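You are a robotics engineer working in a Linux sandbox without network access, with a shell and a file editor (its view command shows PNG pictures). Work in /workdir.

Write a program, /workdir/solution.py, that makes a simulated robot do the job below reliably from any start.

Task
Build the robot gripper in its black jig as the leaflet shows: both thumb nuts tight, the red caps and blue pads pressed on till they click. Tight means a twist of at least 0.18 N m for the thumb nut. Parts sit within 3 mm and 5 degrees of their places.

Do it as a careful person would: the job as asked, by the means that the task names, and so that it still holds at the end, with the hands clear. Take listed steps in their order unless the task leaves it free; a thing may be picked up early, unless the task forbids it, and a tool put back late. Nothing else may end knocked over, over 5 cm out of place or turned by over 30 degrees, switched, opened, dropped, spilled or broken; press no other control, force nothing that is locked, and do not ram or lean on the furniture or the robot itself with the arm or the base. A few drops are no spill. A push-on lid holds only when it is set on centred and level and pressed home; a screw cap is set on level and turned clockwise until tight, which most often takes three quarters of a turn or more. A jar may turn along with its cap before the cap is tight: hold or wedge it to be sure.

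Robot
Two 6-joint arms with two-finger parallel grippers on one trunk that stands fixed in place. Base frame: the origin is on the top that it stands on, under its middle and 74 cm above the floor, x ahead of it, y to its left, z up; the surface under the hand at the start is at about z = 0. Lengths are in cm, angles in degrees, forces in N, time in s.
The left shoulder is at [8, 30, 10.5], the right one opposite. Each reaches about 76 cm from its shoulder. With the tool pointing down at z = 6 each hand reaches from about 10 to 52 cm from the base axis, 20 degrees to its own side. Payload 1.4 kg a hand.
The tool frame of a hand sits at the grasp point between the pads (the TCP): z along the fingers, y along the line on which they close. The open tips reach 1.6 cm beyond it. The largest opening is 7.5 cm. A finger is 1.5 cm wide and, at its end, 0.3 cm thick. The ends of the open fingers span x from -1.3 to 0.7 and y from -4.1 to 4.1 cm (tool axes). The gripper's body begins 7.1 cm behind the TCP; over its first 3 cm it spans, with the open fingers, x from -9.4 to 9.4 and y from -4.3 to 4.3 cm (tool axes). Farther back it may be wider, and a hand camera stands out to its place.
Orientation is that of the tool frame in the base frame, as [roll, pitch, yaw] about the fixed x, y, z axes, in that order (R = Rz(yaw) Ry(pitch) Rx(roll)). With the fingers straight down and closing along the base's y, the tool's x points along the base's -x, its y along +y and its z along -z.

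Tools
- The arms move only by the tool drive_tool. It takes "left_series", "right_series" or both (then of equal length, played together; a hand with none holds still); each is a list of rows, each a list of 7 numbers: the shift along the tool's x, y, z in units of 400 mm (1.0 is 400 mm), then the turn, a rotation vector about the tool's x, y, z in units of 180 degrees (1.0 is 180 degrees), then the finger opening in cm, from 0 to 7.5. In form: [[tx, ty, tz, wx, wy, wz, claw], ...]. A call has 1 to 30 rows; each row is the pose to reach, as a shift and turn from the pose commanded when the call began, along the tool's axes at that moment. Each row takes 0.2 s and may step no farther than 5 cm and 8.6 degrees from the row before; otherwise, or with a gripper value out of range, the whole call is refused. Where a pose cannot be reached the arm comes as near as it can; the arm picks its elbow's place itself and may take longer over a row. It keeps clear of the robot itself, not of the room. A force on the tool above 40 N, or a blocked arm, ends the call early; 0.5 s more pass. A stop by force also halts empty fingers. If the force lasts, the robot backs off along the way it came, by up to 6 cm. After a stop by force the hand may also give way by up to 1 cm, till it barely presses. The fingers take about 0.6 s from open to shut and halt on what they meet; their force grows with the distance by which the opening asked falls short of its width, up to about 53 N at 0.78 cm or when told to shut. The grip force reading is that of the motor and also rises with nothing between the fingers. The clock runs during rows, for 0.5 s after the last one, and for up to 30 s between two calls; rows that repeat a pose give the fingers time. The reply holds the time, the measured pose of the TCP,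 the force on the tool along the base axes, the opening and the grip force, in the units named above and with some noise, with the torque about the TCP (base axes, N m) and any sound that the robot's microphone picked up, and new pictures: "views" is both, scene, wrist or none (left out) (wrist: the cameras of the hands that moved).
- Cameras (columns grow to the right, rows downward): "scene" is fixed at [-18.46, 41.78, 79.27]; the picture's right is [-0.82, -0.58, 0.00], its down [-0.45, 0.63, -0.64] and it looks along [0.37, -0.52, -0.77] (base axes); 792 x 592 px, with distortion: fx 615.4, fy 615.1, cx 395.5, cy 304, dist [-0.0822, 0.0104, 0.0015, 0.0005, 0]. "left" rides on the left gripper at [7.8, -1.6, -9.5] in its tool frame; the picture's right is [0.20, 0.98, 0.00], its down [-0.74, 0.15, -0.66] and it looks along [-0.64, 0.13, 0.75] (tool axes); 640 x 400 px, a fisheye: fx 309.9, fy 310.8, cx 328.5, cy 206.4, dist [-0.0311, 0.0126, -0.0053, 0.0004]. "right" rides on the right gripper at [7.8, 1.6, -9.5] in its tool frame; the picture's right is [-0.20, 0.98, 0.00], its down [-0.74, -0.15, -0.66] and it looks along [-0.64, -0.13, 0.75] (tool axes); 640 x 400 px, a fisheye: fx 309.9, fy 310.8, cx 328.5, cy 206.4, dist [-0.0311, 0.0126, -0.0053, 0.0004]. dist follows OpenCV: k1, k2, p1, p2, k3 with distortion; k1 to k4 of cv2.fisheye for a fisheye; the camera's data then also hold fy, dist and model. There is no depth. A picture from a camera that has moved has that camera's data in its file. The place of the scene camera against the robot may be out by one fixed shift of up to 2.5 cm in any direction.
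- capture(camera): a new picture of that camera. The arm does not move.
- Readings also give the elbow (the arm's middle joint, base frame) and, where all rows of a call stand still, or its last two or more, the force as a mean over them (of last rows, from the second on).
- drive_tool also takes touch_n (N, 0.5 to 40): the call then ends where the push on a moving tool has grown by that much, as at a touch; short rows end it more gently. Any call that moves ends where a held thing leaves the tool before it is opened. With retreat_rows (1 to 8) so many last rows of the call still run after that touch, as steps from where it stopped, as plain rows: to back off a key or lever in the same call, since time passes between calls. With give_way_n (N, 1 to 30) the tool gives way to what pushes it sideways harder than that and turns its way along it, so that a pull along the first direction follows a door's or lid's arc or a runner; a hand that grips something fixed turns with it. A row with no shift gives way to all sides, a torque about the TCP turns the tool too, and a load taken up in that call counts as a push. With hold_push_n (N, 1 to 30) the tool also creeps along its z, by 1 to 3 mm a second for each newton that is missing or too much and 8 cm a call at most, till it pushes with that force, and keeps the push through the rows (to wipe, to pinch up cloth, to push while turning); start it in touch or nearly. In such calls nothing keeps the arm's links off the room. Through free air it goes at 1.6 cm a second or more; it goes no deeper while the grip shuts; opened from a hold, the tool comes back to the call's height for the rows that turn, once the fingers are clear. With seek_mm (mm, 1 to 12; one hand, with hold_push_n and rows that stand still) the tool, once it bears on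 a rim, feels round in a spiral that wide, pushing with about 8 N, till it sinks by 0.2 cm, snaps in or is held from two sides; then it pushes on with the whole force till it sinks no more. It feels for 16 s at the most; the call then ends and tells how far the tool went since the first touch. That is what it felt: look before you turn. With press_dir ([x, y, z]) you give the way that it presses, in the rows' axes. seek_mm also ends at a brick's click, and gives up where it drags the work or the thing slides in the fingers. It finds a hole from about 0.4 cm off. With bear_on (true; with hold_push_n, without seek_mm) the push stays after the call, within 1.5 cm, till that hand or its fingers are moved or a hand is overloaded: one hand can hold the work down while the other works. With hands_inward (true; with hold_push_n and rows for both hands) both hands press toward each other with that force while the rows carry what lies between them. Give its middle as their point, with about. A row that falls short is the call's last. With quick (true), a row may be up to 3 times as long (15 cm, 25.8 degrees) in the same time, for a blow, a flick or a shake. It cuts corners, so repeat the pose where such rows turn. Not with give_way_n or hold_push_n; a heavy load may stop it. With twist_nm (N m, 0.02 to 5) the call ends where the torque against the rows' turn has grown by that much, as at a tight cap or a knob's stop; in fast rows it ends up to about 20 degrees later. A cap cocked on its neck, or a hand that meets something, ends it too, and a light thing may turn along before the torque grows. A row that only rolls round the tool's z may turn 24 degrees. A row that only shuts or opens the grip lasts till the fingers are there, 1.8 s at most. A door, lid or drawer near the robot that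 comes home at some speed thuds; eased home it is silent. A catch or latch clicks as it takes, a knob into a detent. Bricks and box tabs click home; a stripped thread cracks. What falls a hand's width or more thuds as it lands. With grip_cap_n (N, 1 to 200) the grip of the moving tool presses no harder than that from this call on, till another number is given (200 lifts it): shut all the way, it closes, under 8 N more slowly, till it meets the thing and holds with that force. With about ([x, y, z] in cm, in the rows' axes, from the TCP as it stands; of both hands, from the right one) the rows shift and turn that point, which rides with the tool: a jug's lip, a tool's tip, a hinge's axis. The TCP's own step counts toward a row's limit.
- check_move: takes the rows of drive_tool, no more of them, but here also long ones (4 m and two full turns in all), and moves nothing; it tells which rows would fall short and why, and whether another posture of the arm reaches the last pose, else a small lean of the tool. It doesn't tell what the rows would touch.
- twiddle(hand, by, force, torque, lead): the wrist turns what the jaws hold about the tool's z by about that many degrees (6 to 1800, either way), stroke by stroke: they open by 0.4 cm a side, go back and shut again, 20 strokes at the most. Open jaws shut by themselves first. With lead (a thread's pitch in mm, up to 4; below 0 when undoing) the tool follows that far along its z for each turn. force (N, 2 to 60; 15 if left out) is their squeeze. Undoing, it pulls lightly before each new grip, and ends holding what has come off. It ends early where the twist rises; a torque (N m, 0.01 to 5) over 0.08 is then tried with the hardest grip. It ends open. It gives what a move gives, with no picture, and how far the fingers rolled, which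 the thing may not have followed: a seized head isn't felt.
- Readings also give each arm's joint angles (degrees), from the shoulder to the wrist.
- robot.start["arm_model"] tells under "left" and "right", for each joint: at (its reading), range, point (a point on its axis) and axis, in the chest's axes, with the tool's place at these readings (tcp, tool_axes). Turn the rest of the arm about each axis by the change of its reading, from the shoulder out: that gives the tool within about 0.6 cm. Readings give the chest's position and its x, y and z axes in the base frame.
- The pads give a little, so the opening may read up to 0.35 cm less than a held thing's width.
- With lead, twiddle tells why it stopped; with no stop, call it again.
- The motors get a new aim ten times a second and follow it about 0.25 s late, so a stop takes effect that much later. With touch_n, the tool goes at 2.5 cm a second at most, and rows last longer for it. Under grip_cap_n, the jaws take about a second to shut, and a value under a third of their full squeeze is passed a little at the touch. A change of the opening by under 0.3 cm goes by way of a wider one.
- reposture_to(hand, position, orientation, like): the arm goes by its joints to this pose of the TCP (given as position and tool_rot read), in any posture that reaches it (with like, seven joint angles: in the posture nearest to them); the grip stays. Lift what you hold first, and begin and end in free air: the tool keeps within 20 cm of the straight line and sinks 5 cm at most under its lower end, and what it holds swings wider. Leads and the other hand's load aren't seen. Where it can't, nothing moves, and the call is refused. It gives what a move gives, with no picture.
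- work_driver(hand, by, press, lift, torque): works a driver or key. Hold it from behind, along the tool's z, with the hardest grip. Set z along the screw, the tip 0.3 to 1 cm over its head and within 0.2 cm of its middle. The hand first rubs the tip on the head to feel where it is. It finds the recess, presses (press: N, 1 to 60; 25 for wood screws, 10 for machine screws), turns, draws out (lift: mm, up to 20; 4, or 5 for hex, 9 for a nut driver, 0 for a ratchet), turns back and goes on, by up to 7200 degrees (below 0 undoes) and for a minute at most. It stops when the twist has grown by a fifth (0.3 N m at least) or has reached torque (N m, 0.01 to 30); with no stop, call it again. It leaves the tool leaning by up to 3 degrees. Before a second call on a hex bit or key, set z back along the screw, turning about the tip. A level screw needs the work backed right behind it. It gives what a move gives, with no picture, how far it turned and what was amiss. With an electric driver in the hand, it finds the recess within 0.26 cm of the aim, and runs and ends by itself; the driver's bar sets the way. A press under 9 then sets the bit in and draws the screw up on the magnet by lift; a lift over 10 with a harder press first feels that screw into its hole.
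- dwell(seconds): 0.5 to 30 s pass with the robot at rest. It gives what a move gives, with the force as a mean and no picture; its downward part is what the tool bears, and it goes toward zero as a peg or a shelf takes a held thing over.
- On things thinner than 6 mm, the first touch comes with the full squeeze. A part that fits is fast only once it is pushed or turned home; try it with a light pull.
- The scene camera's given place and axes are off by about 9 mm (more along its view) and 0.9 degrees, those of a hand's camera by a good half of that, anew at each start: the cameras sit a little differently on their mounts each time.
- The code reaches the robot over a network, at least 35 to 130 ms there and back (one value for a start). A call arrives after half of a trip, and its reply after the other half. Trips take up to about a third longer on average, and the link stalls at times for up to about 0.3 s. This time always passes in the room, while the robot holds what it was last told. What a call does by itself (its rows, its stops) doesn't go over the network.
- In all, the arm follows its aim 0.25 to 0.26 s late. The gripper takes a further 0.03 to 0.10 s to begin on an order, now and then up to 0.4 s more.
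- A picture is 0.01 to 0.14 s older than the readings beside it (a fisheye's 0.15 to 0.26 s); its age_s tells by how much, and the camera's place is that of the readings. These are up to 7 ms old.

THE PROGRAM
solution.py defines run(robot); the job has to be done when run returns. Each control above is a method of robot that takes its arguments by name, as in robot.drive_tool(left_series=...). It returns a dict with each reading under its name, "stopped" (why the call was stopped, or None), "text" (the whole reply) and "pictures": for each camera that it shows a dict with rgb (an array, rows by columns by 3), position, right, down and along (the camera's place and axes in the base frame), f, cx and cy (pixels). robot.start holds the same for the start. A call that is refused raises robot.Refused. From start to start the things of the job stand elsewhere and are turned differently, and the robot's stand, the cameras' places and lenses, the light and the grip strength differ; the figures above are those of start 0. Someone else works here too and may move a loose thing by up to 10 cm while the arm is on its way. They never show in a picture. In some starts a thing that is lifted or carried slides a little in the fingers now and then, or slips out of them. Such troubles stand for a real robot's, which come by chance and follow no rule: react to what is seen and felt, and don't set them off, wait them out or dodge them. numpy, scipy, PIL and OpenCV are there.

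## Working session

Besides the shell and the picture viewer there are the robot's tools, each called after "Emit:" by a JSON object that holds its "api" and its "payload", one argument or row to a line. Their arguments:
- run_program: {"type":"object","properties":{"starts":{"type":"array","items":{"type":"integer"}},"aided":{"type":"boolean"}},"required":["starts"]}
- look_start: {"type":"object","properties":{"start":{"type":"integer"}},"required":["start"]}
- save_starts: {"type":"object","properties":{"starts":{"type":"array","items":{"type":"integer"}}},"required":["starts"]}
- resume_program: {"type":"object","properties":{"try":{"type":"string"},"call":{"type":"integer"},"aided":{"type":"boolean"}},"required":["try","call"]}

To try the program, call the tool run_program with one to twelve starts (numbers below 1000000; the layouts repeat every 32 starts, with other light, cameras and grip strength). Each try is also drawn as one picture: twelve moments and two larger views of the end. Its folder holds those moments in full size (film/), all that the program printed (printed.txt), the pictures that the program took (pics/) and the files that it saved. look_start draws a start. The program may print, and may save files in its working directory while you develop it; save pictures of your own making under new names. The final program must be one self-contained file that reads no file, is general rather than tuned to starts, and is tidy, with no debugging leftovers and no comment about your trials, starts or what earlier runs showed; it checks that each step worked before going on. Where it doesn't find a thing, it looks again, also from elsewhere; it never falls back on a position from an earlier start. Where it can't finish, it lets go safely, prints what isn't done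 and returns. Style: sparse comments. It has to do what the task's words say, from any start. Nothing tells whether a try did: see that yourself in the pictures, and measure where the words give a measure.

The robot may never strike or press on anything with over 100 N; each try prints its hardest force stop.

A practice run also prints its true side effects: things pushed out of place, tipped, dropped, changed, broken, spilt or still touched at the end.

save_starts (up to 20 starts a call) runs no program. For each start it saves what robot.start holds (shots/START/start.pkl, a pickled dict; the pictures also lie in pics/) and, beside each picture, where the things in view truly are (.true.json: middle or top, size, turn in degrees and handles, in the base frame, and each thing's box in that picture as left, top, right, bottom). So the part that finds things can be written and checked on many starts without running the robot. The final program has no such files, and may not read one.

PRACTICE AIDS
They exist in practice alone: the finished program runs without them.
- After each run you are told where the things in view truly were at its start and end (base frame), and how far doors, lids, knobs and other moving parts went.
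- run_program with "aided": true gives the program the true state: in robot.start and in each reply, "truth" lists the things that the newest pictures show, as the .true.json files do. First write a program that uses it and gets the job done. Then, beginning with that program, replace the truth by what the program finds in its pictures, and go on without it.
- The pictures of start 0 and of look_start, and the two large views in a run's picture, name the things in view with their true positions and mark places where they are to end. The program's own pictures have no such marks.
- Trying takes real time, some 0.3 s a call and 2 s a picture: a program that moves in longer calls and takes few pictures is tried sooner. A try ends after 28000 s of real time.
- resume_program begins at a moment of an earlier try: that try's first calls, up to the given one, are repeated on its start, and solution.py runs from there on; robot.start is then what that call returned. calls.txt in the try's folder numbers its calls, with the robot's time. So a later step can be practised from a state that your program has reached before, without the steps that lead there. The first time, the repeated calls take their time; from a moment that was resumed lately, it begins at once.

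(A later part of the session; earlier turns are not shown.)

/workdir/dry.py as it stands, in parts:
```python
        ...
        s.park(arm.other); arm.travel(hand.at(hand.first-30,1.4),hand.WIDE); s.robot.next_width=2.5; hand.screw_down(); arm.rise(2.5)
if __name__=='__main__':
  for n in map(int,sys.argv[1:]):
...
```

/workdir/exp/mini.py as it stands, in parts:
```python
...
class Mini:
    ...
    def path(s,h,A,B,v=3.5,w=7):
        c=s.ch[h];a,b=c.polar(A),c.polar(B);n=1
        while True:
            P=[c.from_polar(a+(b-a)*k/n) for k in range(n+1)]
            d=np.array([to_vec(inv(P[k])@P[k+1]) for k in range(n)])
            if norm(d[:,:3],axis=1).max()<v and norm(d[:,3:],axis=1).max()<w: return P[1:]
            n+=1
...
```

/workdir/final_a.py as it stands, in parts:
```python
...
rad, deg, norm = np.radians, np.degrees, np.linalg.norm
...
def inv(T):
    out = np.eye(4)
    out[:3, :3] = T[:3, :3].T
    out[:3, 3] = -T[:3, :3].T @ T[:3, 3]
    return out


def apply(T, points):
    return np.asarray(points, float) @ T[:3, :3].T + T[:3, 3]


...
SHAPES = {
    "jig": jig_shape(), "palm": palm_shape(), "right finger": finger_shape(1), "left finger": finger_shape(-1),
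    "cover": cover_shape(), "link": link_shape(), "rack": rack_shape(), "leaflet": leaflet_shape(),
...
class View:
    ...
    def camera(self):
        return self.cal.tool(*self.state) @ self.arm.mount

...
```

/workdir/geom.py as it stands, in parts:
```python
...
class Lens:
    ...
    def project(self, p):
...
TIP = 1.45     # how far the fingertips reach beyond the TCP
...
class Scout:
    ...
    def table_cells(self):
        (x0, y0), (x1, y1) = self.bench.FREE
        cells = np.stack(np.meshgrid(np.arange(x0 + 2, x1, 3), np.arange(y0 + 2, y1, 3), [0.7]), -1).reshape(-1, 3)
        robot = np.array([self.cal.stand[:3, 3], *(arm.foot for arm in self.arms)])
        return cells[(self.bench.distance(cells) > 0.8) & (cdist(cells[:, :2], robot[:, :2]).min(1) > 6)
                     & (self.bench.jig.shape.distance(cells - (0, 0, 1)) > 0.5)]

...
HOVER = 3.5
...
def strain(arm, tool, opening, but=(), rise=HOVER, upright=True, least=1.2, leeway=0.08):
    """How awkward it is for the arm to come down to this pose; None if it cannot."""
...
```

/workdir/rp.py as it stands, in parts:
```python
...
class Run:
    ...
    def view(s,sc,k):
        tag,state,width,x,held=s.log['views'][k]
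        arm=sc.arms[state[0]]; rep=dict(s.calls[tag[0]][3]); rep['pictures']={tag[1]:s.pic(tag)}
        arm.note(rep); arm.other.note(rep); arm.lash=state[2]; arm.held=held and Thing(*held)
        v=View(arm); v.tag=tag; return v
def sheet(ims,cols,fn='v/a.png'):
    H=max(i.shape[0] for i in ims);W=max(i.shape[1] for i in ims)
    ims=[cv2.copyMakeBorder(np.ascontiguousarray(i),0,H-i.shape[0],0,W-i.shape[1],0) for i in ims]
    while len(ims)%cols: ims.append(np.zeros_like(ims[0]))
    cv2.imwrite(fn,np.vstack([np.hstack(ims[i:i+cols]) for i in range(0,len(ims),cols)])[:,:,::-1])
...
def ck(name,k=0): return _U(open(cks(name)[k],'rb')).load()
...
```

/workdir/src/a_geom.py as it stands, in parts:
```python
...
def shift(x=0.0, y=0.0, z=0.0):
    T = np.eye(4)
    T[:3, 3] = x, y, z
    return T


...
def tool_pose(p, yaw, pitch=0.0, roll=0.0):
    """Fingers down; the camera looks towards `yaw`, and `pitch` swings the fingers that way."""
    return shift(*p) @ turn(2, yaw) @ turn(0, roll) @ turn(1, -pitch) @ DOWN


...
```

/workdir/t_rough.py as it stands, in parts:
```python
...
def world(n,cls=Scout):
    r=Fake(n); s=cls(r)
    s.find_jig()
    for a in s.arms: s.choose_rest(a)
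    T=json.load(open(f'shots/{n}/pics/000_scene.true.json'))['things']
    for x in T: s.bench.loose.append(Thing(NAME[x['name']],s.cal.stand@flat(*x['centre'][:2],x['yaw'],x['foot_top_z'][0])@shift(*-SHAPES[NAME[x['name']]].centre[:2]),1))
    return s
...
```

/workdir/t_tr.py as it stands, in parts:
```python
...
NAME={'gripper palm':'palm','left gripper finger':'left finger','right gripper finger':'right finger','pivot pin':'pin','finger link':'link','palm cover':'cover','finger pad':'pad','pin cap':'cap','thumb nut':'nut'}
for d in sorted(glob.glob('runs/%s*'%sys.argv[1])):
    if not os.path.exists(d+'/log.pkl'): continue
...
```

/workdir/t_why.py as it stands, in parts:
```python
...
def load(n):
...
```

Emit:
{"api": "run_program", "payload": {
  "starts": [0,1,4,6,8,12],
  "aided": true
}}

```text
start 0: the program ran to its end; ended at 619 s after 292 calls; force stops 0; side effects: none; picture: runs/027_start0/film.png
truly, at the start (base frame, cm): gripper palm middle [9.4, 13.1, 2.1], turned 44.0 degrees; left gripper finger middle [26.4, 23.7, 1.7], turned 3.0 degrees; right gripper finger middle [39.2, 14.1, 1.7], turned 82.0 degrees; pivot pin middle [32.9, -21.0, 2.1], turned -89.0 degrees; finger link middle [41.7, -19.3, 0.5], turned -41.0 degrees; pivot pin middle [32.9, -24.6, 2.1], turned -89.0 degrees; finger link middle [48.0, -30.5, 0.5], turned 68.0 degrees; pivot pin middle [33.0, -28.2, 2.1], turned -89.0 degrees; finger link middle [12.6, -20.8, 0.5], turned -104.0 degrees; pivot pin middle [33.0, -31.8, 2.1], turned -89.0 degrees; finger link middle [20.8, -35.2, 0.5], turned -111.0 degrees; palm cover middle [26.6, 5.0, 0.4], turned 176.0 degrees; finger pad middle [24.0, -51.0, 1.0], turned -54.0 degrees; pin cap middle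 [25.7, -43.9, 0.7], turned -43.0 degrees; pin cap middle [29.8, -38.9, 0.7], turned 17.0 degrees; thumb nut middle [29.9, 14.8, 0.8], turned 170.0 degrees
truly, at the end (base frame, cm): gripper palm middle [11.9, -9.9, 2.1], turned 45.0 degrees; left gripper finger middle [31.6, 34.6, 1.7], turned 11.0 degrees; right gripper finger middle [13.8, 37.1, 2.4], turned -64.0 degrees; pivot pin middle [12.8, -48.3, 0.4], turned 69.0 degrees; finger link middle [16.8, 17.5, 0.5], turned 21.0 degrees; pivot pin middle [23.5, -31.5, 0.4], turned -63.0 degrees; finger link middle [52.6, -36.7, 0.5], turned 98.0 degrees; pivot pin middle [19.2, 6.3, 0.4], turned -96.0 degrees; finger link middle [14.2, 6.8, 0.5], turned -156.0 degrees; pivot pin middle [43.8, -64.4, 0.4], turned 4.0 degrees; finger link middle [20.8, -35.2, 0.5], turned -111.0 degrees; palm cover middle [26.6, 5.0, 0.4], turned 175.0 degrees; thumb nut middle [19.9, 28.2, 0.8], turned 99.0 degrees; finger pad middle [50.6, -47.1, 1.0], turned -40.0 degrees; pin cap middle [62.5, -38.2, 0.7], turned -26.0 degrees; thumb nut middle [31.2, 15.5, 0.8], turned -167.0 degrees
DONE mem 255 calls 292 cpu 64 real 441 sim 619.3

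start 1: the program ran to its end; ended at 706 s after 345 calls; force stops 0; side effects: none; picture: runs/027_start1/film.png
truly, at the start (base frame, cm): gripper palm middle [25.7, -5.0, 2.1], turned -87.0 degrees; left gripper finger middle [45.4, -1.2, 1.7], turned -137.0 degrees; right gripper finger middle [8.4, -12.9, 1.7], turned -128.0 degrees; pivot pin middle [34.4, -39.5, 2.1], turned -78.0 degrees; finger link middle [17.5, -13.2, 0.5], turned -4.0 degrees; pivot pin middle [35.1, -43.0, 2.1], turned -78.0 degrees; finger link middle [47.4, -13.7, 0.5], turned -127.0 degrees; pivot pin middle [35.9, -46.5, 2.1], turned -78.0 degrees; finger link middle [44.2, -42.1, 0.5], turned 127.0 degrees; pivot pin middle [36.7, -50.0, 2.1], turned -78.0 degrees; finger link middle [18.9, -38.1, 0.5], turned -146.0 degrees; palm cover middle [18.0, 13.7, 0.4], turned 100.0 degrees; thumb nut middle [34.2, -7.1, 0.8], turned -11.0 degrees; finger pad middle [44.7, -50.2, 1.0], turned -164.0 degrees; pin cap middle [25.4, -49.3, 0.7], turned -177.0 degrees; pin cap middle [29.7, -57.7, 0.7], turned 114.0 degrees
truly, at the end (base frame, cm): gripper palm middle [27.2, -24.0, 2.9], turned -90.0 degrees; left gripper finger middle [37.7, -18.7, 2.5], turned -90.0 degrees; right gripper finger middle [37.7, -29.2, 2.5], turned -90.0 degrees; pivot pin middle [15.8, -6.8, 0.4], turned -12.0 degrees; finger link middle [29.2, -36.2, 0.5], turned 90.0 degrees; pivot pin middle [11.9, -64.4, 0.4], turned 107.0 degrees; finger link middle [47.4, -13.7, 0.5], turned -127.0 degrees; pivot pin middle [13.4, 12.5, 0.4], turned 117.0 degrees; finger link middle [18.8, -0.5, 0.5], turned -130.0 degrees; pivot pin middle [19.8, -51.9, 0.4], turned -44.0 degrees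; finger link middle [37.2, 13.8, 0.5], turned -12.0 degrees; palm cover middle [18.0, 13.7, 0.4], turned 100.0 degrees; thumb nut middle [30.4, -1.1, 0.8], turned -75.0 degrees; finger pad middle [45.6, -5.1, 0.8], turned 96.0 degrees; pin cap middle [35.8, -5.9, 0.7], turned 85.0 degrees; pin cap middle [21.1, -61.9, 0.7], turned -82.0 degrees
DONE mem 186 calls 345 cpu 62 real 502 sim 706.3

start 4: the program ran to its end; ended at 650 s after 326 calls; force stops 0; side effects: none; picture: runs/027_start4/film.png
truly, at the start (base frame, cm): gripper palm middle [16.9, 19.1, 2.1], turned 105.0 degrees; left gripper finger middle [55.7, 33.4, 1.7], turned 131.0 degrees; right gripper finger middle [39.3, 14.9, 1.7], turned 81.0 degrees; pivot pin middle [29.1, -15.2, 2.1], turned -87.0 degrees; finger link middle [36.1, -45.0, 0.5], turned -157.0 degrees; pivot pin middle [29.3, -18.8, 2.1], turned -87.0 degrees; finger link middle [20.0, 3.8, 0.5], turned -6.0 degrees; pivot pin middle [29.5, -22.4, 2.1], turned -87.0 degrees; finger link middle [9.2, -10.1, 0.5], turned -86.0 degrees; pivot pin middle [29.7, -26.0, 2.1], turned -87.0 degrees; finger link middle [48.5, -21.3, 0.5], turned -165.0 degrees; palm cover middle [24.4, 36.4, 0.4], turned 92.0 degrees; thumb nut middle [24.3, 22.5, 0.8], turned 22.0 degrees; finger pad middle [40.8, -17.6, 1.0], turned -99.0 degrees; pin cap middle [45.8, -3.2, 0.7], turned 63.0 degrees; pin cap middle [39.7, -31.3, 0.7], turned 41.0 degrees
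truly, at the end (base frame, cm): gripper palm middle [13.0, 7.8, 2.1], turned -89.0 degrees; left gripper finger middle [30.6, 4.8, 2.7], turned 151.0 degrees; right gripper finger middle [35.6, 20.9, 1.7], turned 87.0 degrees; pivot pin middle [22.1, -29.1, 0.4], turned 88.0 degrees; finger link middle [34.4, -43.2, 0.5], turned -173.0 degrees; pivot pin middle [29.4, -35.5, 0.4], turned 107.0 degrees; finger link middle [20.0, 3.8, 0.5], turned -6.0 degrees; pivot pin middle [43.3, -47.9, 0.4], turned 43.0 degrees; finger link middle [24.4, -37.1, 0.5], turned -124.0 degrees; pivot pin middle [18.9, -50.1, 0.4], turned 39.0 degrees; finger link middle [17.2, -27.3, 0.5], turned -175.0 degrees; palm cover middle [24.4, 36.4, 0.4], turned 92.0 degrees; thumb nut middle [43.5, 30.4, 0.8], turned 64.0 degrees; finger pad middle [34.4, -42.2, 2.0], turned -166.0 degrees; pin cap middle [48.4, -31.4, 0.7], turned 129.0 degrees; pin cap middle [17.5, -7.5, 0.7], turned 177.0 degrees
DONE mem 237 calls 326 cpu 56 real 440 sim 650.1

start 6: the program ran to its end; ended at 612 s after 264 calls; force stops 0; side effects: none; picture: runs/027_start6/film.png
truly, at the start (base frame, cm): gripper palm middle [22.7, 8.6, 2.1], turned -96.0 degrees; left gripper finger middle [46.3, 3.9, 1.7], turned -162.0 degrees; right gripper finger middle [47.4, 28.7, 1.7], turned -175.0 degrees; pivot pin middle [41.8, -26.5, 2.1], turned -111.0 degrees; finger link middle [50.9, -34.0, 0.5], turned -111.0 degrees; pivot pin middle [40.5, -29.9, 2.1], turned -111.0 degrees; finger link middle [32.8, -41.9, 0.5], turned 171.0 degrees; pivot pin middle [39.2, -33.3, 2.1], turned -111.0 degrees; finger link middle [26.0, -25.8, 0.5], turned 75.0 degrees; pivot pin middle [37.9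, -36.6, 2.1], turned -111.0 degrees; finger link middle [51.7, -41.7, 0.5], turned 90.0 degrees; palm cover middle [34.4, 17.8, 0.4], turned 159.0 degrees; thumb nut middle [10.5, 14.8, 0.8], turned -115.0 degrees; finger pad middle [19.5, -39.7, 1.0], turned 161.0 degrees; pin cap middle [49.3, -7.0, 0.7], turned 170.0 degrees; pin cap middle [43.1, -19.4, 0.7], turned 89.0 degrees
truly, at the end (base frame, cm): gripper palm middle [21.7, 39.1, 2.1], turned 17.0 degrees; left gripper finger middle [20.9, 29.3, 2.4], turned 8.0 degrees; right gripper finger middle [10.6, -17.1, 1.7], turned -134.0 degrees; pivot pin middle [15.0, -44.5, 0.4], turned 179.0 degrees; finger link middle [50.9, -34.0, 0.5], turned -111.0 degrees; pivot pin middle [34.0, -29.6, 0.4], turned -26.0 degrees; finger link middle [33.4, 7.8, 0.5], turned 79.0 degrees; pivot pin middle [10.4, 2.1, 0.4], turned 77.0 degrees; finger link middle [27.2, -39.3, 0.5], turned 114.0 degrees; pivot pin middle [19.7, -49.2, 0.4], turned -97.0 degrees; finger link middle [24.1, -42.5, 1.2], turned -28.0 degrees; palm cover middle [34.4, 17.8, 0.4], turned 159.0 degrees; thumb nut middle [27.3, 37.0, 0.8], turned 106.0 degrees; finger pad middle [19.5, -39.7, 1.0], turned 161.0 degrees; pin cap middle [23.0, -55.9, 0.7], turned 8.0 degrees; thumb nut middle [46.1, 32.5, 0.8], turned -3.0 degrees
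DONE mem 172 calls 264 cpu 53 real 427 sim 611.7

start 8: the program ran to its end; ended at 661 s after 339 calls; force stops 0; side effects: none; picture: runs/027_start8/film.png
truly, at the start (base frame, cm): gripper palm middle [23.6, -15.0, 2.1], turned 7.0 degrees; left gripper finger middle [13.1, -40.2, 1.7], turned 0.0 degrees; right gripper finger middle [44.6, -23.5, 1.7], turned 174.0 degrees; pivot pin middle [37.5, -49.9, 2.1], turned -92.0 degrees; finger link middle [37.0, -14.8, 0.5], turned -151.0 degrees; pivot pin middle [37.4, -53.5, 2.1], turned -92.0 degrees; finger link middle [14.9, -55.4, 0.5], turned -11.0 degrees; pivot pin middle [37.3, -57.1, 2.1], turned -92.0 degrees; finger link middle [20.1, -67.3, 0.5], turned -52.0 degrees; pivot pin middle [37.2, -60.7, 2.1], turned -92.0 degrees; finger link middle [27.6, -56.3, 0.5], turned -59.0 degrees; palm cover middle [12.3, -0.7, 0.4], turned -35.0 degrees; thumb nut middle [46.6, -10.6, 0.8], turned -30.0 degrees; finger pad middle [43.6, -45.8, 1.0], turned -112.0 degrees; pin cap middle [35.9, -66.2, 0.7], turned 68.0 degrees; pin cap middle [52.4, -67.2, 0.7], turned -44.0 degrees
truly, at the end (base frame, cm): gripper palm middle [27.2, -34.0, 2.9], turned -90.0 degrees; left gripper finger middle [37.7, -28.7, 2.5], turned -90.0 degrees; right gripper finger middle [37.7, -39.3, 2.5], turned -90.0 degrees; pivot pin middle [41.0, 0.6, 0.4], turned 73.0 degrees; finger link middle [22.4, 14.6, 0.5], turned 175.0 degrees; pivot pin middle [19.3, -19.1, 0.4], turned -72.0 degrees; finger link middle [31.1, -32.2, 2.3], turned 40.0 degrees; pivot pin middle [17.2, -47.0, 0.4], turned -103.0 degrees; finger link middle [20.1, -67.3, 0.5], turned -52.0 degrees; pivot pin middle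 [15.6, -15.3, 0.4], turned 179.0 degrees; finger link middle [13.1, -69.6, 0.5], turned 141.0 degrees; palm cover middle [12.3, -0.7, 0.4], turned -35.0 degrees; thumb nut middle [31.9, -36.9, 1.6], turned 54.0 degrees; finger pad middle [15.5, -48.8, 0.8], turned 3.0 degrees; pin cap middle [42.4, -16.0, 0.7], turned 136.0 degrees; pin cap middle [52.4, -67.2, 0.7], turned -44.0 degrees
DONE mem 189 calls 339 cpu 62 real 472 sim 661.0

start 12: the program ran to its end; ended at 657 s after 282 calls; force stops 0; side effects: none; picture: runs/027_start12/film.png
truly, at the start (base frame, cm): gripper palm middle [21.3, 9.2, 2.1], turned 171.0 degrees; left gripper finger middle [40.2, 28.8, 1.7], turned 84.0 degrees; right gripper finger middle [39.7, 16.5, 1.7], turned 173.0 degrees; pivot pin middle [37.4, -18.5, 2.1], turned -79.0 degrees; finger link middle [15.2, -8.8, 0.5], turned 94.0 degrees; pivot pin middle [38.0, -22.0, 2.1], turned -79.0 degrees; finger link middle [18.8, -42.2, 0.5], turned -99.0 degrees; pivot pin middle [38.7, -25.6, 2.1], turned -79.0 degrees; finger link middle [47.1, -17.4, 0.5], turned 85.0 degrees; pivot pin middle [39.4, -29.1, 2.1], turned -79.0 degrees; finger link middle [17.6, -26.4, 0.5], turned 14.0 degrees; palm cover middle [23.1, 32.2, 0.4], turned -159.0 degrees; thumb nut middle [57.2, 23.9, 0.8], turned 150.0 degrees; finger pad middle [33.0, -38.2, 1.0], turned -92.0 degrees; pin cap middle [33.3, 8.7, 0.7], turned -152.0 degrees; pin cap middle [45.7, -29.2, 0.7], turned 18.0 degrees
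truly, at the end (base frame, cm): gripper palm middle [55.9, 31.7, 2.1], turned 133.0 degrees; left gripper finger middle [28.2, 16.2, 1.7], turned -41.0 degrees; right gripper finger middle [31.6, 47.4, 1.7], turned -28.0 degrees; finger link middle [15.5, 10.4, 0.5], turned -130.0 degrees; pivot pin middle [23.7, 17.3, 0.4], turned -57.0 degrees; finger link middle [22.2, 25.4, 0.5], turned -7.0 degrees; pivot pin middle [9.6, 4.1, 0.4], turned 88.0 degrees; finger link middle [47.1, -17.4, 0.5], turned 85.0 degrees; pivot pin middle [37.3, -48.4, 0.4], turned -152.0 degrees; finger link middle [17.6, -26.4, 0.5], turned 14.0 degrees; palm cover middle [23.1, 32.2, 0.4], turned -159.0 degrees; thumb nut middle [42.9, 25.0, 0.8], turned -27.0 degrees; finger pad middle [27.1, 7.0, 1.0], turned -73.0 degrees; pin cap middle [46.6, 26.5, 0.8], turned 55.0 degrees; pin cap middle [21.7, -20.1, 0.7], turned 39.0 degrees; thumb nut middle [39.2, 10.3, 0.8], turned -62.0 degrees
DONE mem 231 calls 282 cpu 63 real 463 sim 657.1
```

```bash
cd /workdir; cp final_a.py solution.py; cat > t_land.py <<'EOF'
from rp import *
NAME={'gripper palm':'palm','left gripper finger':'left finger','right gripper finger':'right finger','pivot pin':'pin','finger link':'link','palm cover':'cover','finger pad':'pad','pin cap':'cap','thumb nut':'nut'}
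def landings(prefix='027'):
    for d in sorted(glob.glob('runs/%s*'%prefix)):
        r=Run(d); s=ck(os.path.basename(d),-1); notes=[n for n in r.log['notes'] if n[1]=='drop']
        for n,_,(kind,spot,lean,onjig,P) in notes:
            ks=[k for k,v in enumerate(r.log['views']) if n<v[0][0]<=n+6 and v[2]>7][:2]
            out=[]
            for k in ks:
                v=r.view(s,k); rep=r.calls[v.tag[0]][3]
                toj=v.camera@inv(v.picture.given)
                T=[dict(t,at=apply(toj,t['centre'])) for t in rep.get('truth') or [] if NAME.get(t['name'])==kind]
                t=min(T,key=lambda t:norm(t['at']-spot),default=None)
                out.append((v,t))
            yield d[-2:].strip('t'),kind,spot,lean,onjig,out
if __name__=='__main__':
    ims={}
    for st,kind,spot,lean,onjig,out in landings():
        t=next((t for v,t in out if t),None)
        print(st,kind[:7],'J' if onjig else '-','%2d'%lean,t and ('tilt',t['tilt'],'d %.0f'%norm((t['at']-spot)[:2]),t['foot_top_z']),end=' | ')
        for v,t in out[:1]:
            if t and t['tilt']>20 and 'box' in t:
                b=np.array(t['box']);c=((b[:2]+b[2:])//2); im=cv2.getRectSubPix(np.ascontiguousarray(v.picture.rgb),(100,100),(float(c[0]),float(c[1]))) if kind not in('palm','left finger','right finger') else cv2.resize(cv2.getRectSubPix(np.ascontiguousarray(v.picture.rgb),(200,200),(float(c[0]),float(c[1]))),(100,100),interpolation=cv2.INTER_AREA)
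                im=cv2.resize(im,None,fx=2,fy=2,interpolation=cv2.INTER_CUBIC); cv2.putText(im,'%s %s %d'%(st,kind[:6],t['tilt']),(2,14),0,.5,(255,255,0),1); ims.setdefault(kind,[]).append(im)
    sheet(sum(ims.values(),[]),9)
EOF
python t_land.py
```

```text
0 palm - 20 ('tilt', 0, 'd 0', [0.0, 4.1]) | 0 left fi -  2 ('tilt', 0, 'd 4', [0.0, 3.3]) | 0 right f - 16 None | 0 pin - 42 ('tilt', 90, 'd 11', [-0.1, 0.9]) | 0 pin -  2 ('tilt', 90, 'd 10', [-0.1, 1.0]) | 0 pin -  3 ('tilt', 90, 'd 1', [-0.1, 0.9]) | 0 pin - 40 ('tilt', 90, 'd 1', [0.0, 0.9]) | 0 link - 38 ('tilt', 0, 'd 3', [0.0, 1.0]) | 0 link - 25 ('tilt', 0, 'd 2', [0.0, 1.0]) | 0 link - 23 ('tilt', 0, 'd 3', [0.0, 1.0]) | 0 nut - 32 ('tilt', 0, 'd 15', [0.0, 1.5]) | 0 pad - 20 ('tilt', 180, 'd 6', [0.0, 2.0]) | 0 pad -  9 None | 0 cap -  9 ('tilt', 180, 'd 15', [0.0, 1.4]) | 0 cap - 40 ('tilt', 0, 'd 7', [0.0, 1.4]) | 0 cap -  8 ('tilt', 180, 'd 46', [0.0, 1.4]) | 1 pin - 43 ('tilt', 90, 'd 2', [-0.1, 1.0]) | 1 pin - 29 ('tilt', 90, 'd 12', [0.0, 0.8]) | 1 pin -  9 ('tilt', 90, 'd 3', [-0.1, 0.9]) | 1 pin - 26 ('tilt', 90, 'd 4', [0.0, 0.8]) | 1 link J  9 ('tilt', 0, 'd 4', [0.0, 1.0]) | 1 link - 20 ('tilt', 0, 'd 1', [0.0, 1.0]) | 1 link - 34 ('tilt', 0, 'd 2', [0.0, 1.0]) | 1 nut -  0 ('tilt', 0, 'd 1', [0.0, 1.5]) | 1 nut -  9 ('tilt', 0, 'd 22', [0.0, 1.5]) | 1 pad - 33 ('tilt', 90, 'd 9', [0.0, 1.5]) | 1 pad - 23 ('tilt', 90, 'd 59', [0.0, 1.5]) | 1 cap -  3 ('tilt', 0, 'd 5', [0.0, 1.4]) | 1 cap - 20 ('tilt', 0, 'd 9', [0.0, 1.4]) | 1 cap - 36 ('tilt', 0, 'd 19', [0.0, 1.4]) | 1 cap - 39 ('tilt', 0, 'd 11', [0.0, 1.4]) | 12 palm - 25 ('tilt', 0, 'd 1', [0.0, 4.1]) | 12 left fi - 16 ('tilt', 0, 'd 2', [0.0, 3.3]) | 12 right f -  8 ('tilt', 0, 'd 5', [0.0, 3.3]) | 12 pin -  4 ('tilt', 90, 'd 2', [-0.1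, 0.9]) | 12 pin - 34 ('tilt', 90, 'd 7', [-0.1, 0.9]) | 12 pin - 38 ('tilt', 90, 'd 12', [-0.1, 0.9]) | 12 pin - 47 ('tilt', 90, 'd 3', [-0.2, 1.0]) | 12 link -  4 ('tilt', 0, 'd 2', [0.0, 1.0]) | 12 link - 47 ('tilt', 0, 'd 6', [0.0, 1.0]) | 12 nut -  1 ('tilt', 0, 'd 1', [0.0, 1.5]) | 12 nut -  4 ('tilt', 0, 'd 3', [0.0, 1.5]) | 12 pad - 25 ('tilt', 180, 'd 12', [0.0, 2.0]) | 12 pad - 48 ('tilt', 90, 'd 3', [0.0, 1.5]) | 12 cap - 49 ('tilt', 90, 'd 0', [-0.2, 1.7]) | 12 cap -  8 ('tilt', 0, 'd 3', [0.0, 1.4]) | 12 cap -  4 ('tilt', 0, 'd 26', [0.0, 1.4]) | 12 cap - 15 ('tilt', 0, 'd 35', [0.0, 1.4]) | 4 palm - 27 ('tilt', 0, 'd 3', [0.0, 4.1]) | 4 left fi - 31 ('tilt', 17, 'd 8', [-0.4, 5.9]) | 4 right f -  6 ('tilt', 0, 'd 7', [0.0, 3.3]) | 4 pin - 29 ('tilt', 90, 'd 1', [0.0, 0.9]) | 4 pin -  8 ('tilt', 90, 'd 1', [-0.2, 1.0]) | 4 pin -  0 ('tilt', 90, 'd 2', [-0.2, 1.0]) | 4 pin - 28 ('tilt', 90, 'd 1', [-0.1, 1.0]) | 4 link -  8 ('tilt', 0, 'd 1', [0.0, 1.0]) | 4 link -  1 ('tilt', 0, 'd 3', [0.0, 1.0]) | 4 link -  5 None | 4 nut -  2 ('tilt', 0, 'd 19', [0.0, 1.5]) | 4 nut - 48 ('tilt', 180, 'd 6', [0.0, 1.5]) | 4 pad -  7 ('tilt', 0, 'd 29', [0.0, 2.0]) | 4 pad - 17 ('tilt', 180, 'd 5', [1.0, 3.0]) | 4 cap - 31 ('tilt', 180, 'd 6', [0.0, 1.4]) | 4 cap - 49 ('tilt', 0, 'd 40', [0.0, 1.4]) | 4 cap - 36 ('tilt', 180, 'd 29', [0.0, 1.4]) | 4 cap - 28 ('tilt', 0, 'd 6', [0.0, 1.4]) | 6 palm -  8 ('tilt', 0, 'd 2', [0.0, 4.1]) | 6 left fi - 47 ('tilt', 90, 'd 7', [-0.1, 4.9]) | 6 right f - 45 ('tilt', 0, 'd 12', [0.0, 3.3]) | 6 pin -  9 ('tilt', 90, 'd 3', [-0.1, 1.0]) | 6 pin - 48 ('tilt', 90, 'd 10', [-0.1, 0.9]) | 6 pin - 20 ('tilt', 90, 'd 2', [-0.1, 0.9]) | 6 pin -  2 ('tilt', 90, 'd 1', [-0.1, 0.9]) | 6 link -  4 ('tilt', 0, 'd 3', [0.0, 1.0]) | 6 link -  6 ('tilt',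 0, 'd 2', [0.0, 1.0]) | 6 link -  8 ('tilt', 14, 'd 1', [-0.1, 2.5]) | 6 nut -  5 ('tilt', 0, 'd 37', [0.0, 1.5]) | 6 nut - 17 ('tilt', 180, 'd 4', [0.0, 1.5]) | 6 pad - 47 ('tilt', 0, 'd 40', [0.0, 2.0]) | 6 cap -  3 ('tilt', 0, 'd 26', [0.0, 1.4]) | 6 cap - 47 ('tilt', 90, 'd 1', [-0.2, 1.7]) | 6 cap -  9 ('tilt', 0, 'd 25', [0.0, 1.4]) | 6 cap - 24 ('tilt', 0, 'd 1', [0.0, 1.4]) | 8 pin -  4 ('tilt', 90, 'd 4', [0.0, 0.9]) | 8 pin -  6 ('tilt', 90, 'd 1', [-0.2, 1.0]) | 8 pin - 18 ('tilt', 90, 'd 2', [-0.1, 0.9]) | 8 link J  2 ('tilt', 22, 'd 1', [0.7, 3.9]) | 8 link - 41 ('tilt', 0, 'd 4', [0.0, 1.0]) | 8 link -  1 ('tilt', 0, 'd 1', [0.0, 1.0]) | 8 nut - 31 ('tilt', 0, 'd 66', [0.0, 1.5]) | 8 nut J 27 ('tilt', 180, 'd 4', [0.8, 2.3]) | 8 pad - 33 ('tilt', 0, 'd 42', [0.0, 2.0]) | 8 pad - 40 ('tilt', 90, 'd 14', [0.0, 1.5]) | 8 cap - 45 ('tilt', 180, 'd 5', [0.0, 1.4]) | 8 cap - 39 ('tilt', 180, 'd 6', [0.0, 1.4]) | Traceback (most recent call last):
  File "/workdir/t_land.py", line 25, in <module>
    sheet(sum(ims.values(),[]),9)
    ~~~~~^^^^^^^^^^^^^^^^^^^^^^^^
  File "/workdir/rp.py", line 30, in sheet
    H=max(i.shape[0] for i in ims);W=max(i.shape[1] for i in ims)
ValueError: max() iterable argument is empty
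```

View /workdir/v/a.png

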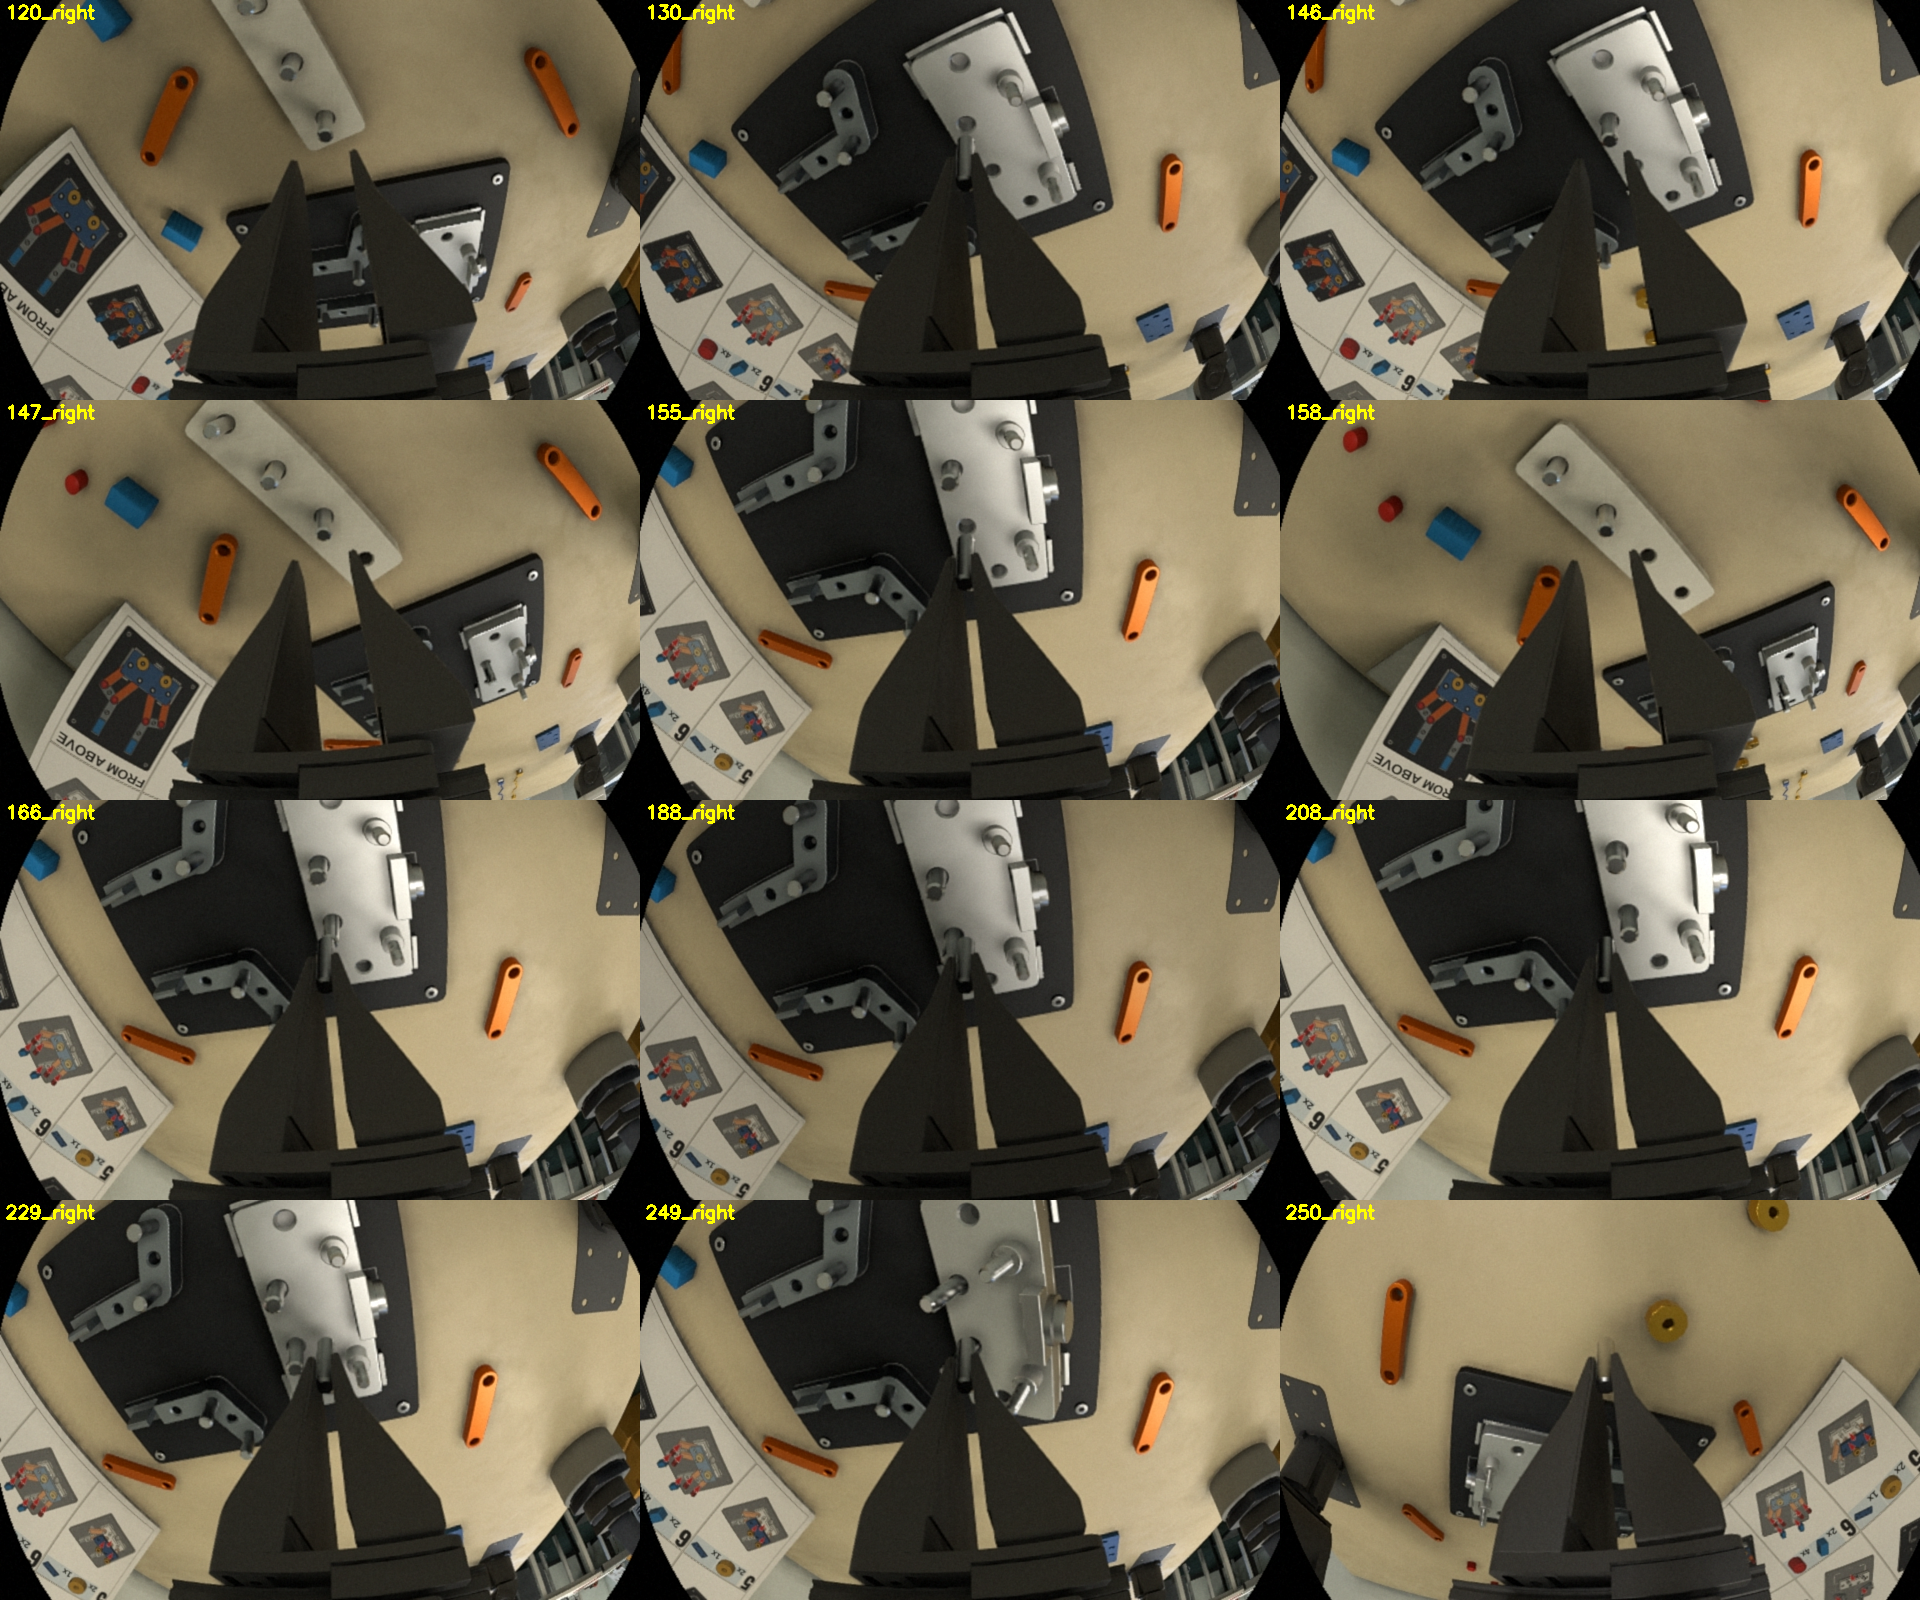

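```bash
cd /workdir; cat > t_land2.py <<'EOF'
from t_land import *
def sightings(prefix='027'):
    for d in sorted(glob.glob('runs/%s*'%prefix)):
        r=Run(d); s=ck(os.path.basename(d),-1); first=[n for n in r.log['notes'] if n[1]=='drop'][0][0]
        for k,vv in enumerate(r.log['views']):
            if vv[0][0]<=first or vv[4]: continue
            rep=r.calls[vv[0][0]][3]; T=[t for t in rep.get('truth') or [] if t['tilt']>10 and t['name'] in NAME]
            if not T: continue
            v=r.view(s,k)
            for t in T:
                p=apply(inv(v.picture.given),t['centre']); uv=v.picture.lens.project(p[None])[0]
                if p[2]>0 and norm(p)<27 and 60<uv[0]<580 and 30<uv[1]<(330 if abs(uv[0]-330)>170 else 170):
                    yield d[-2:].strip('t'),k,v,t,NAME[t['name']],p,uv
if __name__=='__main__':
    best={}
    for st,k,v,t,kind,p,uv in sightings():
        key=(kind,t['tilt'],st,round(t['centre'][0]/3),round(t['centre'][1]/3))
        if key not in best or norm(p)<best[key][0]:
            n=110 if kind not in('palm','left finger','right finger','link') else 220
            im=cv2.resize(cv2.getRectSubPix(np.ascontiguousarray(v.picture.rgb),(n,n),tuple(map(float,uv))),(200,200),interpolation=cv2.INTER_CUBIC)
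            cv2.putText(im,'%s/%d %s %d'%(st,k,kind[:6],t['tilt']),(2,14),0,.5,(255,255,0),1); best[key]=norm(p),im
    sheet([best[k][1] for k in sorted(best)],9,'v/c.png')
EOF
python t_land2.py
```

```text
(no output)
```

View /workdir/v/c.png

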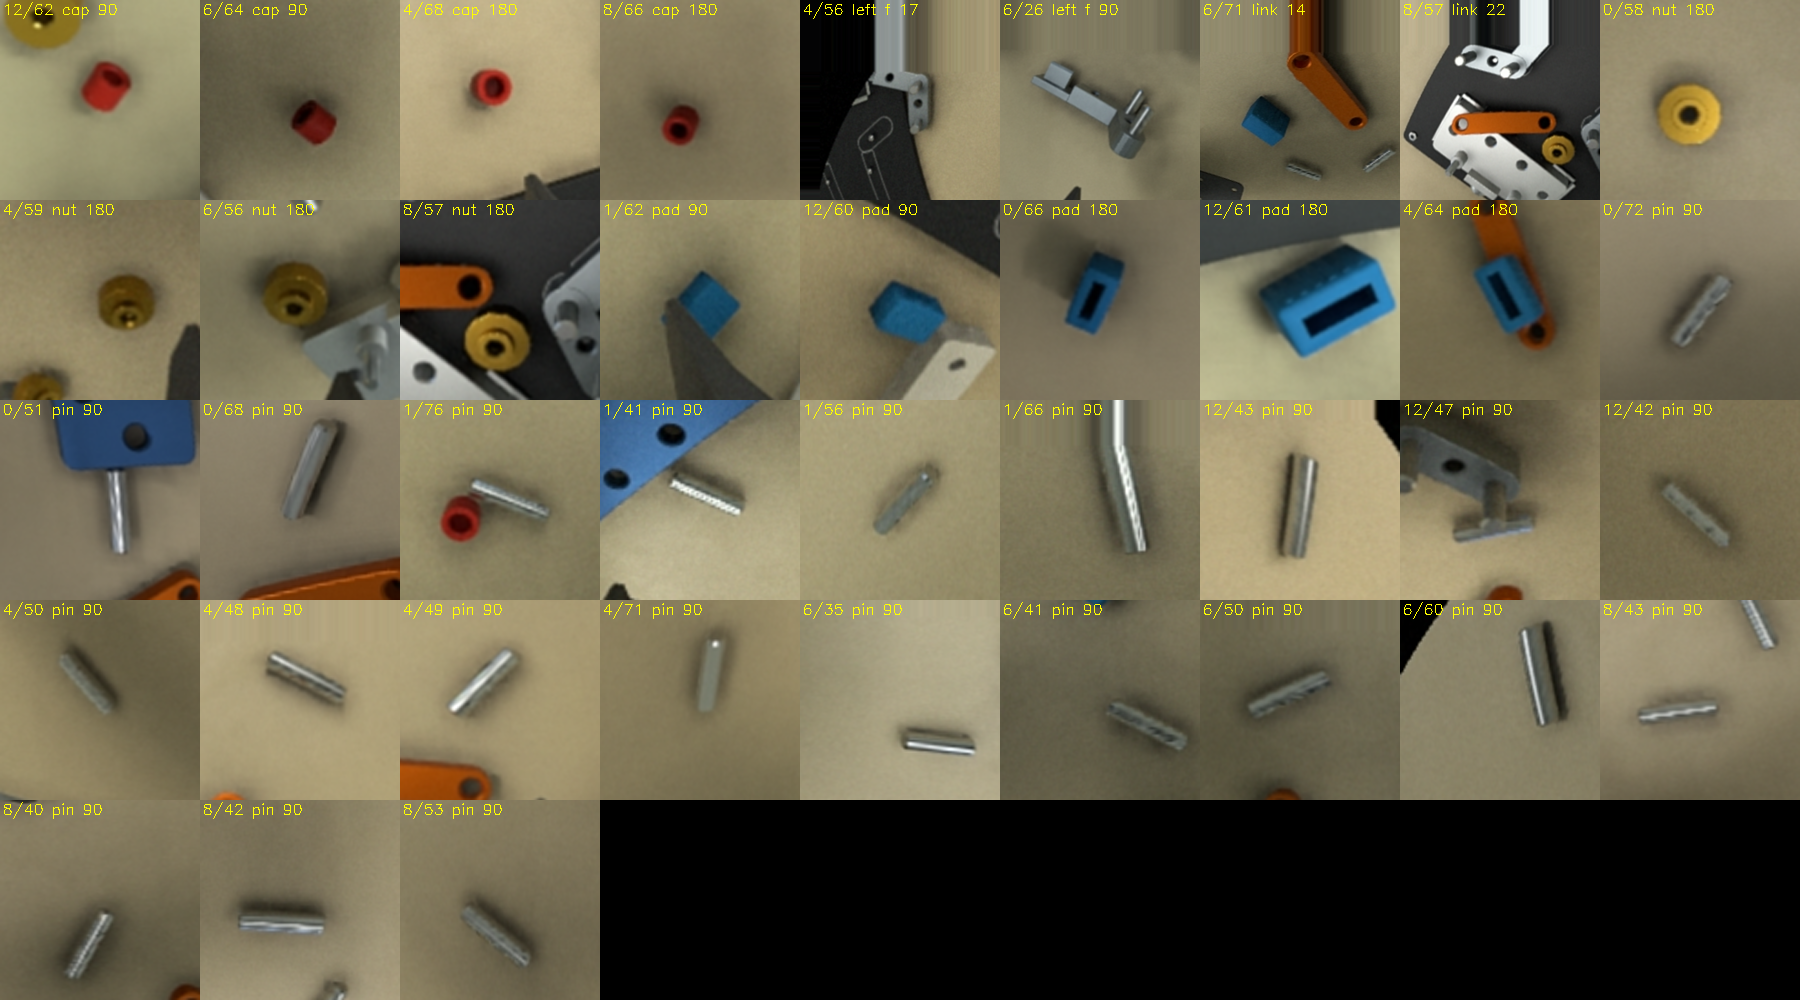

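```bash
cd /workdir; sed -n 75,123p src/a_geom.py; cat > t_lean.py <<'EOF'
from t_why import *
s=load(263); s.bench.loose[:]=[]
rng=np.random.default_rng(0); cells=s.table_cells()
for a in s.arms: print(a.foot,a.chain.low,a.chain.high)
for pinch in (0.75,1.3,2.0,2.7):
  out=[]
  for p in (-50,-45,-40,-35,-30,-25,30,35,40,43,45,48,52,56):
    n=0; 
    for i in range(150):
        c=cells[rng.integers(len(cells))]; a=min(s.arms,key=lambda a:norm(a.foot-c))
        T=tool_pose((*c[:2],pinch),rng.uniform(0,360),p)@shift(z=.35-TIP)
        n+=bool(strain(a,T,2.2,(),HOVER,True,0.7))
    out.append('%d:%d'%(p,n/1.5))
  print(pinch,*out)
EOF
python t_lean.py
```

```text
def tool_pose(p, yaw, pitch=0.0, roll=0.0):
    """Fingers down; the camera looks towards `yaw`, and `pitch` swings the fingers that way."""
    return shift(*p) @ turn(2, yaw) @ turn(0, roll) @ turn(1, -pitch) @ DOWN


# ---------------------------------------------------------------- arm kinematics

UPPER, FORE, WRIST, HAND = 26.4, (24.5, 6.0), 7.4, (4.4, 0.0, 16.63)


class Chain:
    """One arm's links. Joints: azimuth, shoulder, elbow, wrist pitch, wrist lean, roll."""

    def __init__(self, side):
        self.base = np.array([6.0, 30.0 * side, 10.5])
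        swing = sorted((148.0 * side, -173.0 * side))
        self.low = np.array([swing[0], -88, 2, -88, -88, -118.0])
        self.high = np.array([swing[1], 118, 175, 88, 88, 118.0])

    def frames(self, q):
        f1 = shift(*self.base) @ turn(2, q[0])
        f2 = f1 @ shift(2) @ turn(1, q[1])
        f3 = f2 @ shift(z=UPPER) @ turn(1, q[2] - 90)
        f4 = f3 @ shift(FORE[0], 0, FORE[1]) @ turn(1, q[3] - 90)
        f5 = f4 @ shift(z=-WRIST) @ turn(0, q[4])
        f6 = f5 @ turn(2, q[5])
        return np.array([f1, f2, f3, f4, f5, f6, f6 @ DOWN @ shift(*HAND)])

    def fk(self, q):
        return self.frames(q)[-1]

    def ik(self, T):
        p = T[:3, 3] - T[:3, :3] @ HAND - self.base
        azimuth = deg(np.arctan2(p[1], p[0]))
        R = turn(2, -azimuth) @ T @ DOWN
        pitch = np.arctan2(R[0, 2], R[2, 2])
        lean, roll = -np.arcsin(np.clip(R[1, 2], -1, 1)), np.arctan2(R[1, 0], R[1, 1])
        r, z = np.hypot(p[0], p[1]) - 2 + WRIST * np.sin(pitch), p[2] + WRIST * np.cos(pitch)
        fore, d = np.hypot(*FORE), np.hypot(r, z)
        if not 5 < d < UPPER + fore:
            return None
        shoulder = np.arctan2(r, z) - np.arccos((UPPER ** 2 + d * d - fore ** 2) / (2 * UPPER * d))
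        elbow = np.pi - np.arccos((UPPER ** 2 + fore ** 2 - d * d) / (2 * UPPER * fore)) + np.arctan2(FORE[1], FORE[0])
        return np.r_[azimuth, deg([shoulder, elbow, pitch + np.pi - shoulder - elbow, lean, roll])]

    def slack(self, q):
        """Degrees left to the nearest joint limit or to a stretched elbow."""
        return -90.0 if q is None else min((q - self.low).min(), (self.high - q).min(), q[2] - 26)
[-64.03 -25.96   9.9 ] [-173.  -88.    2.  -88.  -88. -118.] [148. 118. 175.  88.  88. 118.]
[ -3.82 -28.59  10.12] [-148.  -88.    2.  -88.  -88. -118.] [173. 118. 175.  88.  88. 118.]
0.75 -50:0 -45:0 -40:1 -35:22 -30:20 -25:24 30:22 35:27 40:34 43:24 45:24 48:14 52:0 56:0
1.3 -50:0 -45:0 -40:18 -35:16 -30:18 -25:29 30:36 35:29 40:30 43:20 45:37 48:28 52:1 56:0
2.0 -50:0 -45:3 -40:19 -35:24 -30:25 -25:26 30:34 35:29 40:29 43:34 45:29 48:28 52:26 56:0
2.7 -50:0 -45:14 -40:12 -35:28 -30:22 -25:22 30:35 35:33 40:38 43:36 45:36 48:30 52:28 56:14
```

```bash
cd /workdir; P=runs/027_start0/film; ls $P; grep -ho " pin 0\.[0-9]*" runs/025_*/dbg.txt | sort | tr '\n' ' '; echo; grep -h "TROUBLE" runs/025_start263/dbg.txt runs/025_start273/dbg.txt | cut -c1-900
```

```text
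00_0s.png
01_32s.png
02_65s.png
03_98s.png
04_134s.png
05_174s.png
06_207s.png
07_259s.png
08_321s.png
09_401s.png
10_501s.png
11_619s.png
 pin 0.48  pin 0.57  pin 0.60  pin 0.61  pin 0.62  pin 0.63  pin 0.64  pin 0.65  pin 0.66  pin 0.66  pin 0.66  pin 0.67  pin 0.69  pin 0.69  pin 0.69  pin 0.69  pin 0.70  pin 0.70  pin 0.70  pin 0.71  pin 0.71  pin 0.72  pin 0.72  pin 0.72  pin 0.72  pin 0.72  pin 0.73  pin 0.73  pin 0.73  pin 0.73  pin 0.73  pin 0.73  pin 0.73  pin 0.74  pin 0.74  pin 0.74  pin 0.74  pin 0.74  pin 0.75  pin 0.75  pin 0.75  pin 0.75  pin 0.76  pin 0.77  pin 0.77  pin 0.78  pin 0.78  pin 0.79 
   [LOST [-41.08  18.91   0.  ] 6.793569150942277 0.0 ] TROUBLE the left finger slipped out of the hand
   [LOST [-3.06  5.42  0.  ] 6.196810137607896 0.0 ] TROUBLE the right finger slipped out of the hand
  put down [-14.  -3.] held 0.84 0.84 [-0.01  0.02  0.05] TROUBLE the pad does not go into its place
  put down [-14.  -9.] held 0.74 0.74 [-0.01  0.03  0.29] TROUBLE the nut does not go into its place
cap right p0 r0 s0 w1.5 [17. -1.] TROUBLE the cap is not where it was
```

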